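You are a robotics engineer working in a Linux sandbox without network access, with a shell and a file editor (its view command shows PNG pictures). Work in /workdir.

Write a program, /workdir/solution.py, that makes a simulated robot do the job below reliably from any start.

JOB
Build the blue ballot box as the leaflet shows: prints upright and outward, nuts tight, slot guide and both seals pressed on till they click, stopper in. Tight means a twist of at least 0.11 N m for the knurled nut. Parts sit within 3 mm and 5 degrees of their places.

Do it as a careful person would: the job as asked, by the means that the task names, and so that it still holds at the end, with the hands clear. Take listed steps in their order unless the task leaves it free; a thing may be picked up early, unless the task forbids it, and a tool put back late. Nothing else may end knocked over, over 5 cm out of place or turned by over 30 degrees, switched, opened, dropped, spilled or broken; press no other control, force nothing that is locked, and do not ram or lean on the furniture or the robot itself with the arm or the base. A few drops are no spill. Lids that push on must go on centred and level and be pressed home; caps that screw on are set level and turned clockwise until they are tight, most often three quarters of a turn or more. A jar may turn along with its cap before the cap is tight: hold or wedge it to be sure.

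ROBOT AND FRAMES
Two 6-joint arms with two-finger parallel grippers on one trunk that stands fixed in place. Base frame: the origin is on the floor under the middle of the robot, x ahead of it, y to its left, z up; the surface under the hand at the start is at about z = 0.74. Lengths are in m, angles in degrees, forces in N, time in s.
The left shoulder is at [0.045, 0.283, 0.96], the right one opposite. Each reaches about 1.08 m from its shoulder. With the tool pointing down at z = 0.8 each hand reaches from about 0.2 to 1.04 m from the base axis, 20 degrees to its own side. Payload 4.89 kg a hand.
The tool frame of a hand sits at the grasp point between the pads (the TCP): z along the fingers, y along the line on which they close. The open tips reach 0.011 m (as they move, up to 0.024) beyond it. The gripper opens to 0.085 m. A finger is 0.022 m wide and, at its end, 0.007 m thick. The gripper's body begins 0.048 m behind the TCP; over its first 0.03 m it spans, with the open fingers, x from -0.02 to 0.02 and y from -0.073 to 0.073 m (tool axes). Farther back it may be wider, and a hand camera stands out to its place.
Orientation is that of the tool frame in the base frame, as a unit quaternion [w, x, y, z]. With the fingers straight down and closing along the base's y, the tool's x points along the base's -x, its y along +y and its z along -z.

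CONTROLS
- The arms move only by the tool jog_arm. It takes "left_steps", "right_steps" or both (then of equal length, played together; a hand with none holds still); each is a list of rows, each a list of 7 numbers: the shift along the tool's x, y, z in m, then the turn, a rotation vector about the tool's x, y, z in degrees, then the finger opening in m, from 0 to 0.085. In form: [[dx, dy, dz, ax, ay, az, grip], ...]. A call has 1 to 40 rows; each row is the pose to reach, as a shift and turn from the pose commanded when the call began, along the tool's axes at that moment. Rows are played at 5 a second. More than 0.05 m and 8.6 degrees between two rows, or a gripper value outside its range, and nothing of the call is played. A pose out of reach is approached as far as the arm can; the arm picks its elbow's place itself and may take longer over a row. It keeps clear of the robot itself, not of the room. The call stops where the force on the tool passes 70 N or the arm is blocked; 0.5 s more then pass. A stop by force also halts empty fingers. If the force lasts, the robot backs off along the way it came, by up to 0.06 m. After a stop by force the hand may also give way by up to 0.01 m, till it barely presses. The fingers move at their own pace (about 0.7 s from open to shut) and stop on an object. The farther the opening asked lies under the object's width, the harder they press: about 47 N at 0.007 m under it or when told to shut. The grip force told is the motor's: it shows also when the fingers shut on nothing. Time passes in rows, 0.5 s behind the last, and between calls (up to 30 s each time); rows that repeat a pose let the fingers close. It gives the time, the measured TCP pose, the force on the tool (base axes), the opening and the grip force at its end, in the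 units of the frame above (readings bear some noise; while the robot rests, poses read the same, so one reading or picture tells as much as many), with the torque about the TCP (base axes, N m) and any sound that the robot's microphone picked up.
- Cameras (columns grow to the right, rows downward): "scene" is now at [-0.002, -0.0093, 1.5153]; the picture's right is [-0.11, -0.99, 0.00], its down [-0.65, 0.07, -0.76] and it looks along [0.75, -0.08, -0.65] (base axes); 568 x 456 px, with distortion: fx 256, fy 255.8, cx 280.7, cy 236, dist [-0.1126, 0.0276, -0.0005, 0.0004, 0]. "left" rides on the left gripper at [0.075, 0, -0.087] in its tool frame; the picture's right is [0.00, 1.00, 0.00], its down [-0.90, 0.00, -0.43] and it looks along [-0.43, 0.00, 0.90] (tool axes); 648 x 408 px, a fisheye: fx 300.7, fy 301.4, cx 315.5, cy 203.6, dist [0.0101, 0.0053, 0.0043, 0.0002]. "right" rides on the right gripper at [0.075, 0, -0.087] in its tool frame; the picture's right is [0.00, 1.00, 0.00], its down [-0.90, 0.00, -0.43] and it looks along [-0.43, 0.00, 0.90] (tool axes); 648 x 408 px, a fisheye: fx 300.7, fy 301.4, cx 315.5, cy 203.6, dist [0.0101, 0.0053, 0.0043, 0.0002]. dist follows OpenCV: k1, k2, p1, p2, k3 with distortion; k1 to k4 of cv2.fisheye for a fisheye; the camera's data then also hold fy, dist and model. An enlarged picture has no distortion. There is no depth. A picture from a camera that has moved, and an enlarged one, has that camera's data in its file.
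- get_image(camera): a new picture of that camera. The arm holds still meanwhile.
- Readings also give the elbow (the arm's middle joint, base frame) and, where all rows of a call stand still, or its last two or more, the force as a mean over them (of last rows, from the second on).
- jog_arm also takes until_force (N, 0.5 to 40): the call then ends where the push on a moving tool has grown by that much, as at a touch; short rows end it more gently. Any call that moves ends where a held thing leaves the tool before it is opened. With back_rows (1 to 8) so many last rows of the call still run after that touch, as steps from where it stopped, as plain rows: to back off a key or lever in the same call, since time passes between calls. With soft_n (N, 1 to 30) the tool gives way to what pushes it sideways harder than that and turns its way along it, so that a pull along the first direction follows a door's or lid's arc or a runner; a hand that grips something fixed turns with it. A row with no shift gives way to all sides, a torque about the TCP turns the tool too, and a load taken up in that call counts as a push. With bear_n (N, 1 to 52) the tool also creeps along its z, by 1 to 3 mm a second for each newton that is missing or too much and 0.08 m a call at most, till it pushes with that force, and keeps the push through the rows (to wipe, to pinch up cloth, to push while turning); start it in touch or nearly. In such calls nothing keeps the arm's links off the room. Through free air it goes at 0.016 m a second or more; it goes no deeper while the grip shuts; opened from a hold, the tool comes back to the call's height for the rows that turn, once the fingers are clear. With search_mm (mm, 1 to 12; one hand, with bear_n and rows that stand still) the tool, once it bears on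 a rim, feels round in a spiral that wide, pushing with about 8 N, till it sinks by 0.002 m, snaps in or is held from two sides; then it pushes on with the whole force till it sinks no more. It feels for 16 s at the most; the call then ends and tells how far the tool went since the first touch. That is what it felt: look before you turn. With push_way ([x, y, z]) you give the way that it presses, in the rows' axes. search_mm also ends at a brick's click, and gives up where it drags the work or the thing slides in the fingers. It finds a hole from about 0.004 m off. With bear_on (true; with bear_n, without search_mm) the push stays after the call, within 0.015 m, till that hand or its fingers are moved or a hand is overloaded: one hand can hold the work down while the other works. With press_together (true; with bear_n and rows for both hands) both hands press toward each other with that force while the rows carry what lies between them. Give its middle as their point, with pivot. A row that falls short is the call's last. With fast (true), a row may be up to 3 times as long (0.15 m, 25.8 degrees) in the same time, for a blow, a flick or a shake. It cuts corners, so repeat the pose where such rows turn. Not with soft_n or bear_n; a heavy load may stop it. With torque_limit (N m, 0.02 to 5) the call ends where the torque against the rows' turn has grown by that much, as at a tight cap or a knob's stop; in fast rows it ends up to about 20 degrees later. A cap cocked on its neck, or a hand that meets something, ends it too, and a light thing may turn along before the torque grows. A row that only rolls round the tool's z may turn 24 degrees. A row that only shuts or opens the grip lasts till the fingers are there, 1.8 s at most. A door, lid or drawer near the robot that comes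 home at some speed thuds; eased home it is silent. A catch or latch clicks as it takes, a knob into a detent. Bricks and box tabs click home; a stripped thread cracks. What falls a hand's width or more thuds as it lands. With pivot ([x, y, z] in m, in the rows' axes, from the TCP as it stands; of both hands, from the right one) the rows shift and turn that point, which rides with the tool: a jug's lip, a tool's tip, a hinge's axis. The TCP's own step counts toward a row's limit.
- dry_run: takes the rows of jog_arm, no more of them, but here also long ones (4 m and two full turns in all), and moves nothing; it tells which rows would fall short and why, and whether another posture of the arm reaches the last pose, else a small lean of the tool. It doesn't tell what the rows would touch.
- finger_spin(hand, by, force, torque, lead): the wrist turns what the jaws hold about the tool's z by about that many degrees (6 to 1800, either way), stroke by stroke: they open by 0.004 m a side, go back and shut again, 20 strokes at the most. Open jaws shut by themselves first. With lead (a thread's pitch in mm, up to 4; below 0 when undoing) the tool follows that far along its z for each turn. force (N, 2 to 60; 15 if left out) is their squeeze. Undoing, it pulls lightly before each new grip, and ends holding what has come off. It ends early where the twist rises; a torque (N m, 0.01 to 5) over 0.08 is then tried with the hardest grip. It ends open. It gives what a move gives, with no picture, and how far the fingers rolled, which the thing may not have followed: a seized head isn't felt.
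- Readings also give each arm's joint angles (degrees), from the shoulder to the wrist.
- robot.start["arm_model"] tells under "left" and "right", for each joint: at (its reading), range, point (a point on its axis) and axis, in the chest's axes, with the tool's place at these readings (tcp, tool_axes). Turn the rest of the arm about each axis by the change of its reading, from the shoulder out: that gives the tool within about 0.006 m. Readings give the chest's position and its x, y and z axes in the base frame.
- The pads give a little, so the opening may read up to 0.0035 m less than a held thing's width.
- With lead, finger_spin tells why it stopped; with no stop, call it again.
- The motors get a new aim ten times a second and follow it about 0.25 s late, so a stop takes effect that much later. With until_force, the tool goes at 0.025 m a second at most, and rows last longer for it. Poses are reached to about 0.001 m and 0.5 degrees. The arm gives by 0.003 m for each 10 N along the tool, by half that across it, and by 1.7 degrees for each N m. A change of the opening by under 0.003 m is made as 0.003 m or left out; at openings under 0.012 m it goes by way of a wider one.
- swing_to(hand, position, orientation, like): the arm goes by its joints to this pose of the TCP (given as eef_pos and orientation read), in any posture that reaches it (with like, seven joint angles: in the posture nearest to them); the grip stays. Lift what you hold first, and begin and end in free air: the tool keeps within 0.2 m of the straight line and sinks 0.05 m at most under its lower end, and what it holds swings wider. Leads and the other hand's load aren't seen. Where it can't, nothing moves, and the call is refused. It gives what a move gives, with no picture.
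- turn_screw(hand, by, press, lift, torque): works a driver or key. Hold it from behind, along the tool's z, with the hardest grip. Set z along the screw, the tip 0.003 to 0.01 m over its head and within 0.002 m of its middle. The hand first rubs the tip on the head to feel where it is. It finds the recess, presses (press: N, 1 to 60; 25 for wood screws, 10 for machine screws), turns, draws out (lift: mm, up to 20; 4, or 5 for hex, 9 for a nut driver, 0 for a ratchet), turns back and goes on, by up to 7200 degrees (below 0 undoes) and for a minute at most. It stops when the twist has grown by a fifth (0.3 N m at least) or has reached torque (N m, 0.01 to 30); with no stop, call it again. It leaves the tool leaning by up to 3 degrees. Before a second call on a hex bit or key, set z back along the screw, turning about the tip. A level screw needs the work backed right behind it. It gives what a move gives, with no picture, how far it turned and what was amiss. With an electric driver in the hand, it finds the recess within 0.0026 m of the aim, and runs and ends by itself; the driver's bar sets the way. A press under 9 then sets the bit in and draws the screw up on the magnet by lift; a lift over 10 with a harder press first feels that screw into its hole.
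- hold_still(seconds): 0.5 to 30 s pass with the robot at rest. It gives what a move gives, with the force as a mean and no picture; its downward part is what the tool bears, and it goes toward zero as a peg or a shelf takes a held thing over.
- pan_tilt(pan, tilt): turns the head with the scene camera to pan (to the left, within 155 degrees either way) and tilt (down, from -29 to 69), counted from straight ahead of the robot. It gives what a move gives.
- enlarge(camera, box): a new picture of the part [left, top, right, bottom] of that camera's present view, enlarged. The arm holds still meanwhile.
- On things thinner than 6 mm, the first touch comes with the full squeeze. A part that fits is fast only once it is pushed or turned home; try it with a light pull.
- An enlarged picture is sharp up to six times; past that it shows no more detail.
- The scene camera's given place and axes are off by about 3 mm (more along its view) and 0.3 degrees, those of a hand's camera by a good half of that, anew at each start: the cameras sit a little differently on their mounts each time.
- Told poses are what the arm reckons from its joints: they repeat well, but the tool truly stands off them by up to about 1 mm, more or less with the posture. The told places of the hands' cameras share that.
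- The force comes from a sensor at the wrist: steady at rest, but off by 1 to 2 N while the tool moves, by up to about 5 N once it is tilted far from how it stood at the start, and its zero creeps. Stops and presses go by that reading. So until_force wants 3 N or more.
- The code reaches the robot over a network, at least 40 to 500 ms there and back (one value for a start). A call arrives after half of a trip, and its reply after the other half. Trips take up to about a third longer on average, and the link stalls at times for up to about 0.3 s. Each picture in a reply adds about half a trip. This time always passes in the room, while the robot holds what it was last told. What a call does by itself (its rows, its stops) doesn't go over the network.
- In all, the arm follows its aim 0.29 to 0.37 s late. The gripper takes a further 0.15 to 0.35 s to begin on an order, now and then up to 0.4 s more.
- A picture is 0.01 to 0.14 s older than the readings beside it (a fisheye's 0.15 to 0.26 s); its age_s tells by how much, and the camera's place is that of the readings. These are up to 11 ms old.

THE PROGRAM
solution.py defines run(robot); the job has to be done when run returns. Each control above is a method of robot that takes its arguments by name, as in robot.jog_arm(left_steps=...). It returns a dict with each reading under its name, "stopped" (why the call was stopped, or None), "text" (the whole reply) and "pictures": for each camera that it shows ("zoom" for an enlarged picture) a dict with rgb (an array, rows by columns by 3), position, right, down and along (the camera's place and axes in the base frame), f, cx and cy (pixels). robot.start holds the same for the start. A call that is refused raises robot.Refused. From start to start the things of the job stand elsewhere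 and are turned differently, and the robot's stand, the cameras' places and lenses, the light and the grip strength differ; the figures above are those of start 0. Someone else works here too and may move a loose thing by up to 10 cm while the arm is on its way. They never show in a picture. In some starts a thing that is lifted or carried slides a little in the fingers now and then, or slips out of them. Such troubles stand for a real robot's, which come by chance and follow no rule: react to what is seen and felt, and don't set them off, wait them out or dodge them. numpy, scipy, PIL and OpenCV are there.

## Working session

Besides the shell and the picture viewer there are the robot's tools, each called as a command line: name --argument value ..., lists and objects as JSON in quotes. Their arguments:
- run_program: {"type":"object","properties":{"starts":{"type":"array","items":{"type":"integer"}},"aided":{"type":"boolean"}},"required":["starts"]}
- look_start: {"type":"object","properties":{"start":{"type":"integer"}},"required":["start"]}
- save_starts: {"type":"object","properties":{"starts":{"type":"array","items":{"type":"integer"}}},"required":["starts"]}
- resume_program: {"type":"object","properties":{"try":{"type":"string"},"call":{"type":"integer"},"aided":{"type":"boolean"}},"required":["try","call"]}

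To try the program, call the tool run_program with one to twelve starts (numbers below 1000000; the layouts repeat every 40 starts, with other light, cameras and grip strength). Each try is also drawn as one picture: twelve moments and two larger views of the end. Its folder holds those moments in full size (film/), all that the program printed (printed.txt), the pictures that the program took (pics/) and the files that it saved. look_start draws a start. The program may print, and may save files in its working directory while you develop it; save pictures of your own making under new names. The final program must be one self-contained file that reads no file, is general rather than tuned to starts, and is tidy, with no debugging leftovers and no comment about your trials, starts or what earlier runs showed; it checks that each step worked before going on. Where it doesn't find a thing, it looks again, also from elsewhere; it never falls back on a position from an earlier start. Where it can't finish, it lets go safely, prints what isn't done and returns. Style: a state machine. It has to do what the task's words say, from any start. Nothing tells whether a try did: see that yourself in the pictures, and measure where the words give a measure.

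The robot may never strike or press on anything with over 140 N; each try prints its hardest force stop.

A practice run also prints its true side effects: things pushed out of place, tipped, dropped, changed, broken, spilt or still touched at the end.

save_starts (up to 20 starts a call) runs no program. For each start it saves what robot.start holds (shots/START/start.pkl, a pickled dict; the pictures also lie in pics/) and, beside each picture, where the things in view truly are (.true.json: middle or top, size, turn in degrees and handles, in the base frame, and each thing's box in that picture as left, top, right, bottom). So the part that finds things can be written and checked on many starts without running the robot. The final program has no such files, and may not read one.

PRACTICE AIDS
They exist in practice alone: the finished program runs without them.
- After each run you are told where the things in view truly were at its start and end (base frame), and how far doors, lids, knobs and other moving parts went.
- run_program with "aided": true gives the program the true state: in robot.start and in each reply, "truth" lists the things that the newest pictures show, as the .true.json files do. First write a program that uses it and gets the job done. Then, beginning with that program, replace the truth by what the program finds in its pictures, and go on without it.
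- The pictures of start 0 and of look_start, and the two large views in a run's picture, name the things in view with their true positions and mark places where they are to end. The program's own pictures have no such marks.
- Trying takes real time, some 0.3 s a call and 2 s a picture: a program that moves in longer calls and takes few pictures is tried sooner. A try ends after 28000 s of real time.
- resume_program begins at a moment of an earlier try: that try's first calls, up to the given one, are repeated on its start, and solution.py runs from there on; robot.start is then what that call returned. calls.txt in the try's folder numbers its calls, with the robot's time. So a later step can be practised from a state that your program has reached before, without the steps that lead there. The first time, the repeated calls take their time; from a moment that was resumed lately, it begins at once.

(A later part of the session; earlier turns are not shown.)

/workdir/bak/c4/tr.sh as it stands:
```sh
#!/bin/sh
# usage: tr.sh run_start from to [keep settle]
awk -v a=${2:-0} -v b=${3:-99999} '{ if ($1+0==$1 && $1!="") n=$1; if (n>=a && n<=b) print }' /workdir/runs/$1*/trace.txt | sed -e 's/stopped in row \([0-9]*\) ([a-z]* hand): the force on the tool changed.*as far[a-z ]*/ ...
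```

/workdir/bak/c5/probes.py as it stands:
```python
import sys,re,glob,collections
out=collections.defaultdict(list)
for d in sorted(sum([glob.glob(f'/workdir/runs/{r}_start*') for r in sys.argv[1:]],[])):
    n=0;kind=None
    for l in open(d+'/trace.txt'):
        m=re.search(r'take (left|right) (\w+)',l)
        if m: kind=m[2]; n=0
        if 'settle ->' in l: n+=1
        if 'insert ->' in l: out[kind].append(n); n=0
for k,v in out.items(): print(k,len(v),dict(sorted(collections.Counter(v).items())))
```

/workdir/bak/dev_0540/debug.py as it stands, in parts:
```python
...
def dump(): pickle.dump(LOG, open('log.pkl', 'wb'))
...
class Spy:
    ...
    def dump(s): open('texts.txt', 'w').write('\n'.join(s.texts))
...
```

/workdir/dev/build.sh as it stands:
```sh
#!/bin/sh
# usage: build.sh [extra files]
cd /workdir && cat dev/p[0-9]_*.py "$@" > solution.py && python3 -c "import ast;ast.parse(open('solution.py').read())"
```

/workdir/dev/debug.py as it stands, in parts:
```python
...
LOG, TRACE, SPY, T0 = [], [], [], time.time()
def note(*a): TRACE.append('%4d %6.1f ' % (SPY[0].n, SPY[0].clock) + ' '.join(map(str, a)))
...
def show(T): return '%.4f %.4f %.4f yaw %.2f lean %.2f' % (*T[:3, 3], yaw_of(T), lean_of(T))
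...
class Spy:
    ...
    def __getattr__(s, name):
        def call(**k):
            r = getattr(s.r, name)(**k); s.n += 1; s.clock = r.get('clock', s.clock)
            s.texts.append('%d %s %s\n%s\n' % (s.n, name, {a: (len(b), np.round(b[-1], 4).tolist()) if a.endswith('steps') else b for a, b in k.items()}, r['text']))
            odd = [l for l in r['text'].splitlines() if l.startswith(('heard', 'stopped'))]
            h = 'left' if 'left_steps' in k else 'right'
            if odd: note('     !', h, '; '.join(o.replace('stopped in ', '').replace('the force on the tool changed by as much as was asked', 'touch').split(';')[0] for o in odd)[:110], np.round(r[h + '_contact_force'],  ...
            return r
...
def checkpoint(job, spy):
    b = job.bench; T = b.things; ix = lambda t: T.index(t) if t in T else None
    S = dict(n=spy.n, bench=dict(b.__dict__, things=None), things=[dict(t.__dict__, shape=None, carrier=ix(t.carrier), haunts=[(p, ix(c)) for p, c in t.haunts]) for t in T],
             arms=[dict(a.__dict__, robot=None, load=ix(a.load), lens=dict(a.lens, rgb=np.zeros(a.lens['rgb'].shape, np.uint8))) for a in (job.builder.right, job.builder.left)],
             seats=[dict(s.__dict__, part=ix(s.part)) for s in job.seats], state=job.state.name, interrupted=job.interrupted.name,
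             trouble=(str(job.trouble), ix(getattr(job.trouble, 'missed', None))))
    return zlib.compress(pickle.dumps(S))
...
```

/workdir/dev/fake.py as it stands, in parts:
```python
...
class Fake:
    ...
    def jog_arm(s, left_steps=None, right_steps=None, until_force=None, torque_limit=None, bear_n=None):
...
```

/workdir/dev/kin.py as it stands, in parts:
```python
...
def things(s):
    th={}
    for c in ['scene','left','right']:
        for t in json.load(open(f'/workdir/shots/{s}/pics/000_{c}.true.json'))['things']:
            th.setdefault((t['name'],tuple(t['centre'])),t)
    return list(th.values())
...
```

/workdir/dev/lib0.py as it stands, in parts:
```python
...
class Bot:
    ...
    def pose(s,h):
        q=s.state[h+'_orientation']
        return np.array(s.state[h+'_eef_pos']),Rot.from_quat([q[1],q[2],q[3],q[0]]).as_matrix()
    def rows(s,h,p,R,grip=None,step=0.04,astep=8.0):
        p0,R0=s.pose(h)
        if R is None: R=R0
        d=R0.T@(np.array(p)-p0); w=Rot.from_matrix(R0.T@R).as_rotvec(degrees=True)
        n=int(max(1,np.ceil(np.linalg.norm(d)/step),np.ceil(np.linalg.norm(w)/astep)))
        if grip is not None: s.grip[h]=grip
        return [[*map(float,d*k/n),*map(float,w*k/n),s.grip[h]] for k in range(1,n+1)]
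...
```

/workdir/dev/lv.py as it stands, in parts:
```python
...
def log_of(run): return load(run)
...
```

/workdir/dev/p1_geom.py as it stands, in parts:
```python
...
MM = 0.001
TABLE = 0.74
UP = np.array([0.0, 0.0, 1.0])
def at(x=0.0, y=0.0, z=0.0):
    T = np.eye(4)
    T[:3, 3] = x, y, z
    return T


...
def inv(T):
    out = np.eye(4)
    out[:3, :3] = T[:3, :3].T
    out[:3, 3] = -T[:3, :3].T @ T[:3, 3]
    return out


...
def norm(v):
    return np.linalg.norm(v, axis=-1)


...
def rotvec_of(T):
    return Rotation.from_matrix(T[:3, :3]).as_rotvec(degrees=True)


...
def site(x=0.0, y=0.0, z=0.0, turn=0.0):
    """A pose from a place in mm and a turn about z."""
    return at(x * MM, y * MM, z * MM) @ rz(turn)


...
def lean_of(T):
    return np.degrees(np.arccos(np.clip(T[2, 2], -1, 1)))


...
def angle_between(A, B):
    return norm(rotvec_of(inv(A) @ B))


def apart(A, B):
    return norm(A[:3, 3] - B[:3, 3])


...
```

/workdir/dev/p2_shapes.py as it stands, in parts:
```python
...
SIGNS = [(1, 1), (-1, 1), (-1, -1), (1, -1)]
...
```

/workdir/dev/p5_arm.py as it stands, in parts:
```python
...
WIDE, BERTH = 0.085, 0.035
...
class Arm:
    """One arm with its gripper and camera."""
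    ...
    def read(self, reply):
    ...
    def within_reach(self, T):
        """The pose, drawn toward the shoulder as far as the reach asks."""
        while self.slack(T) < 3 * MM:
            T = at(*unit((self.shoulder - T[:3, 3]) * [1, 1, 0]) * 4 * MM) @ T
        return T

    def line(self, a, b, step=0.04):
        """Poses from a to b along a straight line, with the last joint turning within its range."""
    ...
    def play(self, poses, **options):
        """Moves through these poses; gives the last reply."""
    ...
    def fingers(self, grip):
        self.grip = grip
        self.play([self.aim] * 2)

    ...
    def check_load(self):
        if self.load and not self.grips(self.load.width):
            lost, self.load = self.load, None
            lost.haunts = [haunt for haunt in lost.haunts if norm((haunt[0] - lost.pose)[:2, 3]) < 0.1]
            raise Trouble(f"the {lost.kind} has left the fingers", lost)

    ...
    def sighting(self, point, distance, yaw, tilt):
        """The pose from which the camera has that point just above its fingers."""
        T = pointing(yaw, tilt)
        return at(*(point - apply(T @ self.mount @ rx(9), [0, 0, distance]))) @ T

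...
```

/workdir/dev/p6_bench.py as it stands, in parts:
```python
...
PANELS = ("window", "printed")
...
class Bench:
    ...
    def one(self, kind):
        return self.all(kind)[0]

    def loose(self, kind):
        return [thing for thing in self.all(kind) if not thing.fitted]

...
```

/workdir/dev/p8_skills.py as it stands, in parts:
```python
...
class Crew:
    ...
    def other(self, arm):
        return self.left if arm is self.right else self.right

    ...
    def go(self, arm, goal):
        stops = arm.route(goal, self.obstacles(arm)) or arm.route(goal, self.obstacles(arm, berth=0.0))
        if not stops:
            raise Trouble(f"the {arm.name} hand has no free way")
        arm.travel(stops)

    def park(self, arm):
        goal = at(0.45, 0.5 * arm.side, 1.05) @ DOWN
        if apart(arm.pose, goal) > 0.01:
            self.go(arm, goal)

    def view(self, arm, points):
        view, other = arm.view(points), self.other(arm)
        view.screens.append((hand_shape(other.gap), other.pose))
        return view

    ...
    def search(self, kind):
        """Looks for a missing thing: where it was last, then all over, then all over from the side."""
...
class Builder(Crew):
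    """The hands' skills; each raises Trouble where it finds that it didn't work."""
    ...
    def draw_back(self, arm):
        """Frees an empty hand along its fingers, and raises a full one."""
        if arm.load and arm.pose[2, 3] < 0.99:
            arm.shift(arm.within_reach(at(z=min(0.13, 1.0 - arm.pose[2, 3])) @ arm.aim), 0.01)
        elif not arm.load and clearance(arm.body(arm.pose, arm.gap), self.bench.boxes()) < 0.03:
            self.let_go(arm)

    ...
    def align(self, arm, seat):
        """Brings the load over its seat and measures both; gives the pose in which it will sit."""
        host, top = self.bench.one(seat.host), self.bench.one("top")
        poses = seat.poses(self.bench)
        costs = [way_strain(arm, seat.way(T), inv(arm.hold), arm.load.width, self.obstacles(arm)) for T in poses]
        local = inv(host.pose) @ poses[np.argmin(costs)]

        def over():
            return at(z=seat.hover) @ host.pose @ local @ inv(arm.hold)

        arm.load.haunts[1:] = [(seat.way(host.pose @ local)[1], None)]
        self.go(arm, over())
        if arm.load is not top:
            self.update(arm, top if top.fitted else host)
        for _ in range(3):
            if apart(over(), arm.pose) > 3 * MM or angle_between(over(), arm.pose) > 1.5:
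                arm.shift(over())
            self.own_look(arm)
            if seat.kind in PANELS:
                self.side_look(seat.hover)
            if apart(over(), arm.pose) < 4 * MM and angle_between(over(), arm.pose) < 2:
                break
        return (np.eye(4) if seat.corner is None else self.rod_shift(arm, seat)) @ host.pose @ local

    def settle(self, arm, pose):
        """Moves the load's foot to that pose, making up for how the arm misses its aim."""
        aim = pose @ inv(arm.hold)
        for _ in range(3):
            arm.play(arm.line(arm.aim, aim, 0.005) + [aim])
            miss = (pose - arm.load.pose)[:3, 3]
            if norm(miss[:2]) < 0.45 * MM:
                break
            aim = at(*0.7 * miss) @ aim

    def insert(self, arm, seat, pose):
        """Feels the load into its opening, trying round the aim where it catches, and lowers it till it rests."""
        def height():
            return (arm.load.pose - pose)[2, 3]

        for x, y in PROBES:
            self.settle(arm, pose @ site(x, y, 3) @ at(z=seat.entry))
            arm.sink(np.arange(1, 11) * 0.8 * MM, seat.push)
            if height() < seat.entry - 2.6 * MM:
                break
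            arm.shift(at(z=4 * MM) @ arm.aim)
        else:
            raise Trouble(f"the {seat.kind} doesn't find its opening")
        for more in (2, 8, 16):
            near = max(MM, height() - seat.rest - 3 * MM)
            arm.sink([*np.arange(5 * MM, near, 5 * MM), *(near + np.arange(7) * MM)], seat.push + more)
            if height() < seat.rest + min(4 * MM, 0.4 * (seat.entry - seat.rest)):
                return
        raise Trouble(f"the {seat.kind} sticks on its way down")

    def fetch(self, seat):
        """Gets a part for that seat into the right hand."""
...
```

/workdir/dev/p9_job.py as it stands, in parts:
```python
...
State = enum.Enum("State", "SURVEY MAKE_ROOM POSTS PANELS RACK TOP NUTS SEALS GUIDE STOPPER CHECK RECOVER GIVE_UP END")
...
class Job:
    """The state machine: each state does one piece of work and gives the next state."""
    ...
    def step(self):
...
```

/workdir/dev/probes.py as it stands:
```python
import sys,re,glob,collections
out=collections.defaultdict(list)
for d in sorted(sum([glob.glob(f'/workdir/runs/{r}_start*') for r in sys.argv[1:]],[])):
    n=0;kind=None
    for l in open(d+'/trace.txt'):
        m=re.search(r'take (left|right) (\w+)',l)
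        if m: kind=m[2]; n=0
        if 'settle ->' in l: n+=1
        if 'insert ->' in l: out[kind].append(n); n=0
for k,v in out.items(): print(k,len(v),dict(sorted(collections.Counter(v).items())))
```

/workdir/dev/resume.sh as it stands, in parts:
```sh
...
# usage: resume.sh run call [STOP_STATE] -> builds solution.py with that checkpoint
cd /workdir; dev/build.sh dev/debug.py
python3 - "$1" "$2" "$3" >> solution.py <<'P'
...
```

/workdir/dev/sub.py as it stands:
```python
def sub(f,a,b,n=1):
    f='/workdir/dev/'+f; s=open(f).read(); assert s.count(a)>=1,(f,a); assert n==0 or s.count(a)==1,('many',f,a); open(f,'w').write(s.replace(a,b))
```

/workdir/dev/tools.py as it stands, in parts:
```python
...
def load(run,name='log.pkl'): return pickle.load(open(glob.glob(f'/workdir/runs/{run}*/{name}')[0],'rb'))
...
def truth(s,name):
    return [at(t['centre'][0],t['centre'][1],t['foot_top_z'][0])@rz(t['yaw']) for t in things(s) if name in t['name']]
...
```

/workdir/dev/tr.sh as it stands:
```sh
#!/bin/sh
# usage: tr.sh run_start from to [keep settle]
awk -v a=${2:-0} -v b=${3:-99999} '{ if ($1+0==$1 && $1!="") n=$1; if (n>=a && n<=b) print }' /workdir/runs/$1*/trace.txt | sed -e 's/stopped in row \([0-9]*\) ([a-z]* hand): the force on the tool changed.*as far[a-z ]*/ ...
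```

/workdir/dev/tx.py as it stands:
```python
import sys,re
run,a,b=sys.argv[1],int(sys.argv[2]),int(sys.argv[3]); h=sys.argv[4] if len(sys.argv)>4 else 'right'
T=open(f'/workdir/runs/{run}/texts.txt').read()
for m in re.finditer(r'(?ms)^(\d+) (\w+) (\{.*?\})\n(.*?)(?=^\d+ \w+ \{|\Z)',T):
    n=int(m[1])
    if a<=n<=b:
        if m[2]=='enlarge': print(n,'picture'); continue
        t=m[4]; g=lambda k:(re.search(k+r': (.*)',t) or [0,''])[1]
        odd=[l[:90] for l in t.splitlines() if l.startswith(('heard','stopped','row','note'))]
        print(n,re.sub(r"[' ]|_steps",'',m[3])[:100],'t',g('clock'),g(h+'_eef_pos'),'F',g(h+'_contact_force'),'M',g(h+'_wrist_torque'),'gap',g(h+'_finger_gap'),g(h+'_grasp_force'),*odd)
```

```bash
cd /workdir; awk '/^29 jog_arm/{f=1} /^30 /{f=0} f' runs/024_start82/texts.txt | cut -c1-330 | grep -v "left_\|chest\|head"; awk '/^49 jog_arm/{f=1} /^50 /{f=0} f' runs/024_start98/texts.txt | cut -c1-330 | grep -v "left_\|chest\|head";  awk '/^514 jog_arm/{f=1} /^515 /{f=0} f' runs/024_start81/texts.txt | cut -c1-400 | grep -v "left_\|chest\|head"; python3 dev/tx.py 024_start81 498 514 | cut -c1-170; grep -h "insert ->" runs/024*/trace.txt | awk '{print}' | tail -0; for d in runs/024* runs/023*; do awk '/== GUIDE/{f=1} /== STOPPER/{f=0} f' $d/trace.txt | grep "insert ->\|see.*guide.*\|snap" | tail -4 | head -3| tr '\n' '|' | sed 's/  */ /g' | cut -c1-250; echo; done | grep .
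```

```text
29 jog_arm {'right_steps': (10, [-0.0212, 0.0427, 0.0019, 0.0495, 0.007, -0.139, 0.0]), 'until_force': 25}
clock: 78.4
right_eef_pos: [0.773, -0.2347, 0.7802]
right_orientation: [-0.024, 0.855, -0.517, -0.034]
right_contact_force: [-6.1, 0.2, 9.0]
right_wrist_torque: [-0.01, -0.04, -0.04]
right_finger_gap: 0.0
right_grasp_force: 39.9
right_joint angles: [2.6, 46.7, 0.0, 78.7, 123.6, 85.5, -115.2]
right_elbow: [0.3691, -0.3991, 1.2519]
right joints allow a turn about the tool's z of: [290.0, -60.0]
stopped in row 6 (right hand): the force on the tool changed by as much as was asked; the commanded pose now lies on the row's line, as far along as the tool got

49 jog_arm {'right_steps': (13, [-0.0421, 0.0436, 0.0036, -0.3991, -0.1561, -0.1097, 0.0]), 'until_force': 25}
clock: 123.2
right_eef_pos: [0.7491, -0.1949, 0.7768]
right_orientation: [-0.008, 0.955, -0.292, -0.048]
right_contact_force: [0.3, -0.4, 0.2]
right_wrist_torque: [0.07, 0.04, 0.01]
right_finger_gap: 0.0
right_grasp_force: 41.6
right_joint angles: [6.4, 46.7, 0.0, 78.4, 120.5, 87.0, -139.7]
right_elbow: [0.3668, -0.378, 1.2509]
right joints allow a turn about the tool's z of: [310.0, -30.0]
stopped in row 7 (right hand): the held thing left the tool; the commanded pose is now the measured one

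514 jog_arm {'right_steps': (10, [0.0, 0.0, 0.0, 0.0, 0.0, 0.0, 0.013]), 'bear_n': 52}
clock: 1398.6
right_eef_pos: [0.8379, -0.2268, 0.9001]
right_orientation: [0.0, -0.543, 0.84, -0.004]
right_contact_force: [-2.1, -1.2, 6.2]
right_mean force: [-9.15, -3.15, 51.13]
right_wrist_torque: [0.13, -0.05, 0.0]
right_finger_gap: 0.01
right_grasp_force: 0.3
right_joint angles: [4.5, 47.3, 0.0, 58.4, 105.9, 90.4, -61.3]
right_elbow: [0.371, -0.3889, 1.2479]
right joints allow a turn about the tool's z of: [230.0, -110.0]
heard: snap
stops so far: 1, the hardest at 124 N
stopped in row 5 (right hand): the force on the tool passed its limit at 124 N (the readings are from after the stop); the commanded pose is now the measured one

498 picture
499 {right:(3,[0.0004,-0.0014,0.009,0.0764,0.2397,0.079,0.0])} t 1365.8 [0.8373, -0.2261, 0.9003] F [-1.5, -1.2, 1.0] M [0.16, -0.21, -0.02] gap 0.0281 42.6
500 {right:(2,[-0.0003,-0.0002,-0.0002,0.0,0.0,0.0,0.0])} t 1367.1 [0.8373, -0.2261, 0.9003] F [-1.6, -1.1, 0.9] M [0.15, -0.23, -0.01] gap 0.0281 43.0
501 {right:(2,[-0.0003,-0.0002,-0.0002,0.0,0.0,0.0,0.0])} t 1368.6 [0.8388, -0.2254, 0.9004] F [-1.4, -1.0, 0.8] M [0.14, -0.2, -0.01] gap 0.0281 43.1
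502 {right:(10,[0.0,0.0,0.008,0.0,0.0,0.0,0.0]),until_force:4} t 1371.6 [0.8388, -0.2253, 0.8941] F [-1.1, -0.6, 3.1] M [-0.02, -0.12, 0.04] gap 0.0281 43.0
503 {right:(7,[0.0,0.0,0.007,0.0,0.0,0.0,0.0]),until_force:6} t 1373.3 [0.8388, -0.2252, 0.8942] F [-1.0, -0.3, 2.3] M [0.09, -0.19, -0.01] gap 0.0281 42.7 stopped in row
504 {right:(7,[0.0,0.0,0.007,0.0,0.0,0.0,0.0]),until_force:12} t 1375.9 [0.8389, -0.225, 0.8942] F [-1.8, -0.3, 2.7] M [0.12, -0.24, 0.0] gap 0.0281 42.5 stopped in row 7
505 {right:(7,[0.0,0.0,0.007,0.0,0.0,0.0,0.0]),until_force:20} t 1378.3 [0.8388, -0.2253, 0.8939] F [-4.8, -2.0, 13.6] M [0.29, -0.22, 0.01] gap 0.0281 42.9
506 {right:(2,[0.0,0.0,0.0,0.0,0.0,0.0,0.0361])} t 1380.9 [0.8387, -0.2253, 0.894] F [-1.4, -1.6, 0.8] M [0.23, -0.2, -0.02] gap 0.0367 0.1
507 {right:(6,[0.0,-0.0,-0.07,0.0,0.0,0.0,0.0361])} t 1383.0 [0.8382, -0.2255, 0.956] F [-1.3, -0.8, 0.6] M [0.11, -0.2, -0.02] gap 0.0367 0.1
508 picture
509 {right:(2,[0.0,0.0,0.0,0.0,0.0,0.0,0.013])} t 1386.5 [0.8383, -0.2254, 0.9559] F [-1.7, -0.2, 0.5] M [0.02, -0.24, -0.03] gap 0.0127 0.1
510 {right:(3,[0.0005,0.0006,0.0302,-0.2208,0.1302,-0.1475,0.013])} t 1388.1 [0.8373, -0.2257, 0.9265] F [-1.5, -0.9, 1.0] M [0.13, -0.21, -0.01] gap 0.0127 0.1
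511 {right:(14,[0.0,0.0,0.03,0.0,0.0,0.0,0.013]),until_force:4} t 1391.0 [0.8378, -0.226, 0.9041] F [-0.8, -0.9, 2.0] M [0.14, -0.11, 0.0] gap 0.0127 0.0 stopped in row 1
512 {right:(10,[0.0,0.0,0.0,0.0,0.0,0.0,0.013]),bear_n:24} t 1393.9 [0.8378, -0.226, 0.9038] F [-2.6, -1.9, 23.1] M [0.05, -0.27, 0.01] gap 0.0127 1.4
513 {right:(10,[0.0,0.0,0.0,0.0,0.0,0.0,0.013]),bear_n:38} t 1396.9 [0.8378, -0.226, 0.9036] F [-6.4, -2.4, 37.8] M [-0.01, -0.24, 0.0] gap 0.014 4.3
514 {right:(10,[0.0,0.0,0.0,0.0,0.0,0.0,0.013]),bear_n:52} t 1398.6 [0.8379, -0.2268, 0.9001] F [-2.1, -1.2, 6.2] M [0.13, -0.05, 0.0] gap 0.01 0.3 heard: snap stopped in
 505 1378.3 insert -> [1.4 0.6 3.4] [ 0.1 -0.5 0.1] f [-4.8 -2. 13.6]| 508 1383.0 see v130 guide [0.88] [0.5 1.2 0.6] [-0. 0. 0.]| 514 1398.6 ! right heard: snap; row 5 (right hand): the force on the tool passed its limit at 124 N (the readings are f
 509 1330.6 insert -> [0.4 0.2 2.6] [ 0. -0.3 -0.4] f [-0.1 -1.6 0.3]| 512 1334.3 see v131 guide [0.9] [ 0.5 -0.8 -0.3] [-0. -0. -0.3]| 516 1345.7 ! right heard: snap [-3.8 0.4 22.7] z 0.9002 gap 0.0128|
 501 1327.4 insert -> [-0.2 0.3 1.5] [ 0. -0.1 -0. ] f [-0.9 -0.7 0.9]| 504 1331.2 see v133 guide [0.92] [-0.1 0.5 -0. ] [-0. 0. -0.]| 509 1344.6 ! right heard: snap [-8.7 -3.4 37.5] z 0.8999 gap 0.0127|
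 474 1191.7 insert -> [ 0.3 -0.1 1.7] [0. 0. 0.] f [ 0.8 0.7 -0.2]| 477 1195.0 see v128 guide [0.95] [-0.3 0.3 0.4] [0.1 0. 0. ]| 482 1208.0 ! right heard: snap [-5.9 -2.5 37.2] z 0.9006 gap 0.0132|
 531 1279.8 insert -> [ 0.2 -0.1 2. ] [0.1 0. 0.2] f [-0.1 0. 0.9]| 534 1283.3 see v149 guide [0.84, 0.84] [ 0.1 -0. 0.1] [0.1 0. 0.2]| 538 1294.8 ! right heard: snap [-4.6 0.6 23.4] z 0.9006 gap 0.0131|
 505 1240.8 insert -> [0.5 0. 0.7] [ 0.2 0.1 -0.2] f [ 0.5 -0.1 2.1]| 508 1244.2 see v131 guide [0.89] [-0. -0.1 -0.5] [-0. 0. -0.2]| 512 1254.3 ! right heard: snap [-4.6 -2.5 24.7] z 0.8993 gap 0.0133|
 490 1201.9 insert -> [0.4 0.2 1.6] [-0.2 -0. 0.1] f [-0.3 0.7 1.4]| 493 1205.3 see v131 guide [] [-0.3 0. 0.2] [-0. -0. -0.1]| 497 1214.5 ! right heard: snap [-4.3 -0.9 24.3] z 0.9002 gap 0.0137|
 511 1256.4 insert -> [-0.2 0.4 1.8] [0.2 0.1 0.2] f [1.2 1.4 1.1]| 514 1259.9 see v129 guide [0.75, 0.75] [-0.3 0.4 0.3] [ 0.1 -0. 0.2]| 519 1274.1 ! right heard: snap [-4.9 1.5 38.7] z 0.9006 gap 0.0133|
 495 1183.0 insert -> [0.2 0.1 0.8] [-0.1 0.3 0. ] f [ 0.2 -0.6 0.3]| 498 1186.3 see v131 guide [0.85, 0.85] [ 0. -0.2 -0.7] [-0. -0. -0.]| 502 1197.5 ! right heard: snap [-5.3 -2.5 24.8] z 0.9002 gap 0.0132|
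 504 1426.1 insert -> [-0. 0.2 1. ] [0.1 0.1 0.4] f [0.6 0.3 1.6]| 507 1430.4 see v129 guide [0.88] [ 0.2 0.4 -0.1] [ 0. -0. 0.4]| 511 1442.4 ! right heard: snap [-4.5 -0.8 23.7] z 0.9007 gap 0.0131|
 533 1283.8 insert -> [ 0.1 -0.4 2.5] [-0.2 0.3 -0.4] f [-0.4 -0.4 -0.9]| 536 1287.3 see v149 guide [] [ 0. -0.1 -0.6] [ 0. 0. -0.4]| 541 1299.8 ! right heard: snap [-8.3 -2.7 38.3] z 0.9003 gap 0.0141|
 477 1177.7 insert -> [0.6 0.2 0.4] [ 0.1 -0. -0.3] f [-0.8 -0.7 0.6]| 480 1181.4 see v127 guide [] [ 0.6 0.1 -0.4] [ 0. 0.1 -0.3]| 485 1193.6 ! right heard: snap [-8.3 -2.5 37.9] z 0.9000 gap 0.0137|
```

```bash
cd /workdir; cat > /tmp/st.py <<'E'
import re,glob,numpy as np
m=[];n=[]
for f in glob.glob('runs/024*/trace.txt'):
    L=open(f).read().splitlines()
    for l in L:
        if 'settle ->' in l:
            v=np.array(re.search(r'-> \[(.*?)\]',l).group(1).split(),float); m.append(np.hypot(*v[:2]))
m=np.array(m); print(len(m),np.percentile(m,[50,75,90,95,99]),(m>0.5).mean(),(m>0.8).mean())
E
python3 /tmp/st.py; python3 dev/probes.py 024 | tail -14 | cut -c1-200; for d in runs/024*; do awk '/== GUIDE/{f=1} /== STOPPER/{f=0} f' $d/trace.txt | grep "touch.*gap 0.01[23]\|snap" | sed 's/.* z / /' | tr '\n' '|'; echo; done | grep .; awk '/== STOPPER/{f=1} f' runs/024_start85/trace.txt | grep -v settle | sed -n '6,14p;60,75p' | cut -c1-150
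```

```text
226 [0.4        0.53851648 0.70710678 0.80466933 1.11803399] 0.2920353982300885 0.05309734513274336
post 47 {1: 47}
window 21 {1: 20, 2: 1}
printed 20 {1: 20}
top 10 {1: 10}
nut 39 {1: 38, 2: 1}
seal 17 {1: 14, 4: 3}
guide 8 {1: 8}
stopper 8 {1: 4, 3: 1, 6: 1, 12: 1, 28: 1}
 0.9041 gap 0.0127| 0.9001 gap 0.01| 515 1400.5   press_home -> ['heard: snap']|
 0.9012 gap 0.0128| 0.9002 gap 0.0128| 518 1348.9   press_home -> ['heard: snap']|
 0.9013 gap 0.0127| 0.8999 gap 0.0127| 511 1347.7   press_home -> ['heard: snap']|
 0.9020 gap 0.0129| 0.9006 gap 0.0132| 484 1210.9   press_home -> ['heard: snap']|
 0.9020 gap 0.0127| 0.9006 gap 0.0131| 540 1297.7   press_home -> ['heard: snap']|
 0.9008 gap 0.0129| 0.8993 gap 0.0133| 514 1257.1   press_home -> ['heard: snap']|
 0.9019 gap 0.0133| 0.9002 gap 0.0137| 499 1217.4   press_home -> ['heard: snap']|
 0.9019 gap 0.0127| 0.9006 gap 0.0133| 521 1277.0   press_home -> ['heard: snap']|
 492 1226.2    see v131 other [] [-0.1 -0.4  0.6] [ 0.3 -0.1 -0. ]
 527 1285.0 TROUBLE the stopper doesn't find its opening | insert < fit < fit_next < step
 527 1285.0 == RECOVER wall 2393 cpu 212
 528 1288.0 == STOPPER wall 2397 cpu 212
 530 1290.0    see v132 top [0.91] [-0.1  0.   0.3] [ 0. -0.  0.]
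 531 1290.0    see v133 other [0.91] [-0.1 -0.3 -0. ] [-0.   0.1 -0. ]
 571 1355.4 TROUBLE the stopper doesn't find its opening | insert < fit < fit_next < step
 571 1355.4 == RECOVER wall 2520 cpu 213
 572 1358.4 == STOPPER wall 2523 cpu 213
```

```bash
cd /workdir; export OMP_NUM_THREADS=1; dev/tr.sh 024_start92 56 80 | grep -v "^ *\(post\|nut\|seal\|base\|top\|rack\|guide\|stopper\|stand\|window\|printed\|holder\) " | head -24; dev/tr.sh 024_start93 456 468 | grep -v "^ *\(post\|nut\|seal\|base\|top\|rack\|guide\|stopper\|stand\|window\|printed\|holder\) "| head; dev/tr.sh 024_start98 160 172 | head -12; python3 - <<'E'
exec(open('/workdir/dev/lv.py').read())
for r,a,b in (('024_start92',62,80),('024_start93',458,470),('024_start98',163,176)):
    print(r,[(i,e['n']) for i,e in enumerate(log_of(r)) if a<=e['n']<=b])
E
```

```text
 56 142.6 see v19 post [0.93] [-0.2 -0. -0. ] [-0.1 0.1 0.1]
 56 142.6 == POSTS wall 435 cpu 61
 56 142.6 take right post at 0.6690 0.1345 0.7499 yaw -0.31 lean 0.17 tilt 0
 58 148.2 see v20 post [0.93] [-0.8 0.7 0.3] [0.1 0. -0.6]
 60 156.2 take -> gap 0.0221
 62 162.5 ! right heard: thud; row 17 (right hand): the held thing left the tool [0.4 0.4 0.2] z 1.0209 gap 0.0
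 62 162.5 TROUBLE the post has left the fingers | check_load < arrive < travel < go < align < fit < fit_next < step
 62 162.5 == RECOVER wall 455 cpu 64
 64 166.2 find_again post
 64 166.2 == POSTS wall 457 cpu 64
 65 166.2 see v21 post [0.36, 0.38] NONE
 67 170.8 see v22 post [0.37, 0.34] NONE
 67 170.8 TROUBLE the post doesn't sit in its place | confirm < fit < fit_next < step
 67 170.8 == RECOVER wall 475 cpu 69
 67 170.8 find_again post
 67 170.8 search post
 69 176.8 survey -> edge 0.590 missing ['post']
 71 179.4 survey -> edge 0.590 missing ['post']
 456 1243.3 take -> gap 0.0160
 458 1248.4 ! right heard: thud; row 12 (right hand): the held thing left the tool [0.8 -0.8 0.2] z 0.9534 gap 0.0
 458 1248.4 TROUBLE the seal has left the fingers | check_load < arrive < travel < go < align < fit < fit_next < step
 458 1248.4 == RECOVER wall 2314 cpu 215
 460 1252.2 find_again seal
 460 1252.2 == SEALS wall 2317 cpu 215
 461 1252.2 see v123 seal [0.3, 0.5] [-10.1 -8.2 0.4] [0. -0. -0.]
 461 1252.2 TROUBLE the seal doesn't sit in its place | confirm < fit < fit_next < step
 461 1252.2 == RECOVER wall 2319 cpu 216
 461 1252.2 find_again seal
 160 387.7 take -> gap 0.0029
 163 394.0 ! left row 4 (left hand): the held thing left the tool [1.3 1. -0.4] z 0.9593 gap 0.0
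 163 394.0 TROUBLE the window has left the fingers | check_load < arrive < travel < go < pass_panel < fetch < fit < fit_next < step
 163 394.0 == RECOVER wall 760 cpu 97
 166 401.8 find_again window
 166 401.8 == PANELS wall 766 cpu 97
 166 401.8 take left window at 0.8479 0.1351 0.7482 yaw -86.38 lean 0.04 tilt 39
 168 406.0 see v44 window [0.35, 0.34] NONE
 168 406.0 TROUBLE the window isn't where it was | update < take < pick < pass_panel < fetch < fit < fit_next < step
 168 406.0 == RECOVER wall 771 cpu 98
 169 411.9 find_again window
024_start92 [(21, 65), (22, 67), (23, 69), (24, 71), (25, 74), (26, 76), (27, 78), (28, 80)]
024_start93 [(123, 461), (124, 463), (125, 465), (126, 467)]
024_start98 [(44, 168), (45, 173), (46, 175)]
```

```bash
cd /workdir; export OMP_NUM_THREADS=1; python3 dev/lv.py 024_start92:23:r 024_start92:24:r 024_start93:125:r 024_start93:126:r 024_start98:44:r 024_start98:45:r
```

```text
(no output)
```

View /tmp/m.png

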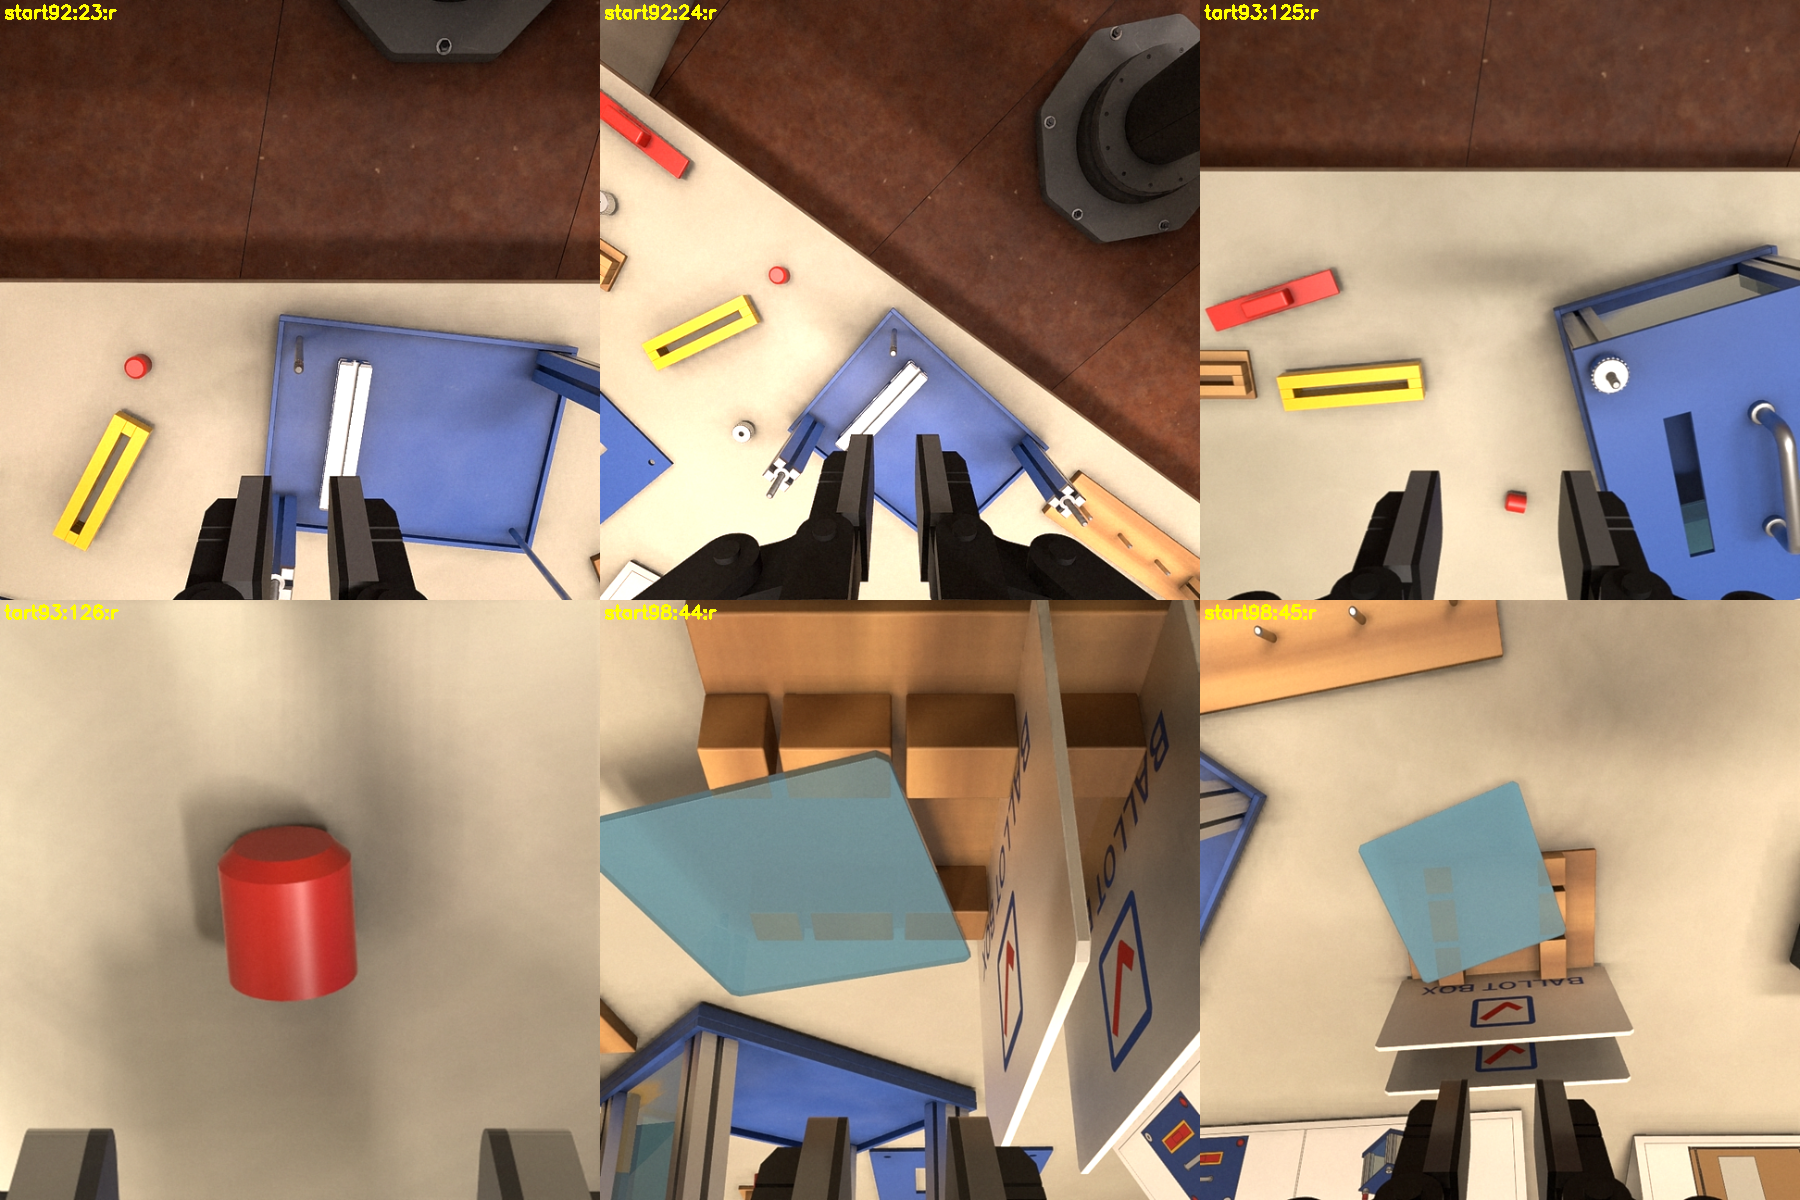

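```bash
cd /workdir; cat > /tmp/sl.py <<'E'
import re,glob,numpy as np
for f in sorted(glob.glob('runs/02[34]*/texts.txt')):
    B=open(f).read().split('\n\n'); 
    calls=[b for b in B if re.match(r'\s*\d+ \w+ \{',b)]
    for i,b in enumerate(calls):
        if 'left the tool' in b:
            h=re.search(r'\((left|right) hand\): the held',b).group(1); row=re.search(r'stopped in row (\d+)',b).group(1)
            pos=lambda c: np.array(eval(re.search(h+r'_eef_pos: (\[.*?\])',c).group(1)))
            j=i-1; rows=[]
            while j>0 and not re.search(h+r"_steps': \(2, \[0.0, 0.0, 0.0, 0.0, 0.0, 0.0, 0.0\]",calls[j].replace('-0.0,','0.0,')):
                m=re.search(h+r"_steps': \((\d+)",calls[j]); 
                if m: rows.append(int(m.group(1)))
                j-=1
            print(f.split('/')[1],h,'rows before',rows[::-1],'row',row,'of',re.search(r"_steps': \((\d+)",b).group(1),'moved',np.round((pos(b)-pos(calls[j]))*1000),'thud' in b)
E
python3 /tmp/sl.py; ls shots/0/pics | head; python3 -c "
import json;print(json.load(open('shots/0/pics/000_right.true.json')))" | cut -c1-700
```

```text
023_start40 right rows before [7] row 4 of 17 moved [-16. -17. 159.] True
023_start44 right rows before [6] row 5 of 20 moved [ -1.   0. 159.] False
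023_start48 left rows before [] row 6 of 6 moved [ 0. -0. 35.] False
023_start55 right rows before [] row 6 of 7 moved [-0. -0. 45.] False
023_start66 right rows before [] row 13 of 20 moved [-50. -24.   3.] False
023_start66 right rows before [] row 9 of 20 moved [-30. -18.   2.] False
023_start66 left rows before [] row 6 of 6 moved [-0.  0. 34.] False
024_start81 left rows before [] row 6 of 6 moved [-0.  0. 35.] False
024_start83 left rows before [] row 6 of 6 moved [-0.  0. 36.] False
024_start92 right rows before [7] row 17 of 19 moved [ -41. -384.  163.] True
024_start93 right rows before [5] row 12 of 20 moved [-11.  36. 185.] True
024_start96 right rows before [6] row 5 of 19 moved [-17.   2. 167.] False
024_start96 right rows before [] row 6 of 6 moved [-0.  0. 30.] False
024_start98 right rows before [] row 7 of 13 moved [-30.  -6.  -0.] False
024_start98 left rows before [6] row 4 of 9 moved [-87. -40.  99.] False
000_left.json
000_left.png
000_left.true.json
000_right.json
000_right.png
000_right.true.json
000_scene.json
000_scene.png
000_scene.true.json
{'time_s': 0.0, 'things': [{'name': 'ballot box base', 'centre': [0.918, -0.116, 0.816], 'size': [0.211, 0.161, 0.152], 'yaw': -83.0, 'tilt': 0, 'foot_top_z': [0.74, 0.892], 'box': [380, 251, 543, 400]}, {'name': 'corner post', 'centre': [0.698, 0.254, 0.805], 'size': [0.022, 0.022, 0.11], 'yaw': -79.0, 'tilt': 0, 'foot_top_z': [0.75, 0.86], 'box': [627, 181, 667, 222]}, {'name': 'corner post', 'centre': [0.709, 0.199, 0.805], 'size': [0.022, 0.022, 0.11], 'yaw': -79.0, 'tilt': 0, 'foot_top_z': [0.75, 0.86], 'box': [610, 186, 664, 232]}, {'name': 'corner post', 'centre': [0.719, 0.144, 0.805], 'size': [0.022, 0.022, 0.11], 'yaw': -79.0, 'tilt': 0, 'foot_top_z': [0.75, 0.86], 'box': [590, 191
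```

View /workdir/runs/024_start98/film/11_670s.png

```text
The path /workdir/runs/024_start98/film/11_670s.png does not exist. Please provide a valid path.
```

```bash
cd /workdir; cat > dev/drops.py <<'E'

# ---- development only: lets chosen parts fall on their way
import random
DROP = dict(want=lambda arm: False, rng=random.Random(1), armed=None)
_pick, _travel = Builder.pick, Arm.travel
def _armed_pick(s, arm, things, ways):
    way = _pick(s, arm, things, ways)
    DROP['armed'] = arm if DROP['want'](arm) else None
    return way
def _dropping_travel(s, stops):
    if DROP['armed'] is not s or not s.load: return _travel(s, stops)
    DROP['armed'] = None
    path, last = [], s.aim
    for stop in stops:
        if apart(last, stop) > MM or angle_between(last, stop) > 0.5: path += [s.within_reach(T) for T in s.line(last, stop)] + [stop]
        last = stop
    path = path + [last] * 2
    k = min(len(path) - 2, 17, DROP['rng'].choice([2, 3, 3, 4, 5, 7, 9, 11, 14]))
    rows = [[*map(float, T[:3, 3]), *map(float, rotvec_of(T)), float(s.grip if i < k else min(WIDE, s.gap + 0.012))] for i, T in enumerate(inv(s.aim) @ T for T in path[:k + 2])]
    s.read(s.robot.jog_arm(**{s.name + '_steps': rows})); s.aim = s.pose
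    note('DROPPED', s.load.kind, 'row', k, 'of', len(path), show(s.load.pose))
    if s.load.kind in PANELS or s.load.kind == 'top': s.play([s.aim] * 3)
    s.fingers(0.0); s.check_load()
Builder.pick, Arm.travel = _armed_pick, _dropping_travel
E
cat > dev/exp_drop.py <<'E'

def collect(job, spy, arm, thing, out):
    b = job.builder; point = thing.pose[:3, 3] * [1, 1, 0] + UP * TABLE; point[0] = max(point[0], job.bench.edge + 0.08)
    job.bench.things.remove(thing); b.draw_back(arm); arm.grip = WIDE; b.park(b.other(arm)); ids = []; truth = {}
    for yaw, tilt in ((0, 60 * (point[0] - 0.8)), (-60, 25), (35, 25)):
        try: b.go(arm, arm.within_reach(arm.sighting(point, 0.38, yaw * arm.side, tilt)))
        except Trouble as t: note('no view', t); continue
        v = b.view(arm, point + np.array([(0.15 * i, 0.17 * j, 0) for i, j in SIGNS])); ids.append(v.index)
        for t in spy.last.get('truth', []) or []: truth[(t['name'], tuple(t['centre']))] = t
    out.append(dict(kind=thing.kind, at=thing.pose, views=ids, truth=list(truth.values()), cp=checkpoint(job, spy)))
def run(robot):
    spy = Spy(robot); SPY[:] = [spy]; job = Job(spy); b = job.builder; out = []
    seed = int(abs(robot.start['right_eef_pos'][1]) * 1e4); DROP['rng'] = rng = random.Random(seed)
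    def until(test):
        while job.state not in (State.END, State.GIVE_UP) and not test(): job.state = job.step()
    def drop(seat):
        DROP['want'] = lambda arm: True
        try:
            b.fetch(seat); note('carried', seat.kind)
            if seat.kind not in PANELS: b.go(b.right, at(z=seat.hover) @ job.bench.one('base').pose @ (seat.pose if seat.host == 'base' else site(0, -32, 120)) @ inv(b.right.hold))
        except (Trouble, robot.Refused) as t:
            note('TROUBLE', t)
            if 'left the fingers' in str(t): collect(job, spy, b.left if seat.kind in PANELS else b.right, t.missed, out)
            else:
                for arm in (b.left, b.right): b.draw_back(arm)
        DROP['want'] = lambda arm: False
    try:
        until(lambda: job.state is State.POSTS)
        k = rng.choice([0, 0, 1, 1, 2, 2]) if seed % 4 else -1
        if k < 0:
            for seat in job.seats[:3]: drop(seat)
        else:
            until(lambda: job.state is State.PANELS and sum(s.done for s in job.seats) >= 4 + k)
            for seat in job.seats[4 + k:8]: drop(seat)
        for seat in job.seats[9:12] + job.seats[13:]:
            if job.bench.loose(seat.kind) and lean_of(job.bench.loose(seat.kind)[0].pose) < 45:
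                if seat.kind in ('guide', 'stopper'): seat.host, seat.pose = 'base', site(0, -32, 120)
                drop(seat)
    except Exception:
        traceback.print_exc(); note(traceback.format_exc())
    finally:
        pickle.dump(LOG, open('log.pkl', 'wb')); pickle.dump(out, open('drops.pkl', 'wb'))
        open('trace.txt', 'w').write('\n'.join(TRACE) + '\n'); open('texts.txt', 'w').write('\n'.join(spy.texts))
E
python3 - <<'E'
exec(open('/workdir/dev/sub.py').read())
sub('debug.py',"s.n += 1; s.clock","s.n += 1; s.last = r; s.clock")
sub('p8_skills.py',"""        for _ in range(3):
            arm.play(arm.line(arm.aim, aim, 0.005) + [aim])""","""        for _ in range(5):
            arm.play(arm.line(arm.aim, aim, 0.005) + [aim])""")
sub('p8_skills.py',"if norm(miss[:2]) < 0.45 * MM:","if norm(miss[:2]) < 0.55 * MM:")
sub('p8_skills.py',"0.4 * (seat.entry - seat.rest)","0.3 * (seat.entry - seat.rest)")
E
dev/build.sh dev/debug.py dev/drops.py dev/exp_drop.py; for s in $(seq 0 39); do python3 - $s <<'E'
import pickle,sys
s=int(sys.argv[1]); S=pickle.load(open(f'/workdir/shots/{s}/start.pkl','rb')); print(s,int(abs(S['right_eef_pos'][1])*1e4)%4,end=' | ')
E
done
```

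```text
0 0 | 1 0 | 2 1 | 3 2 | 4 3 | 5 0 | 6 0 | 7 2 | 8 3 | 9 3 | 10 1 | 11 1 | 12 3 | 13 1 | 14 3 | 15 2 | 16 0 | 17 2 | 18 0 | 19 2 | 20 3 | 21 2 | 22 2 | 23 1 | 24 0 | 25 3 | 26 2 | 27 0 | 28 1 | 29 0 | 30 1 | 31 2 | 32 3 | 33 2 | 34 3 | 35 1 | 36 1 | 37 1 | 38 3 | 39 1 | 
```

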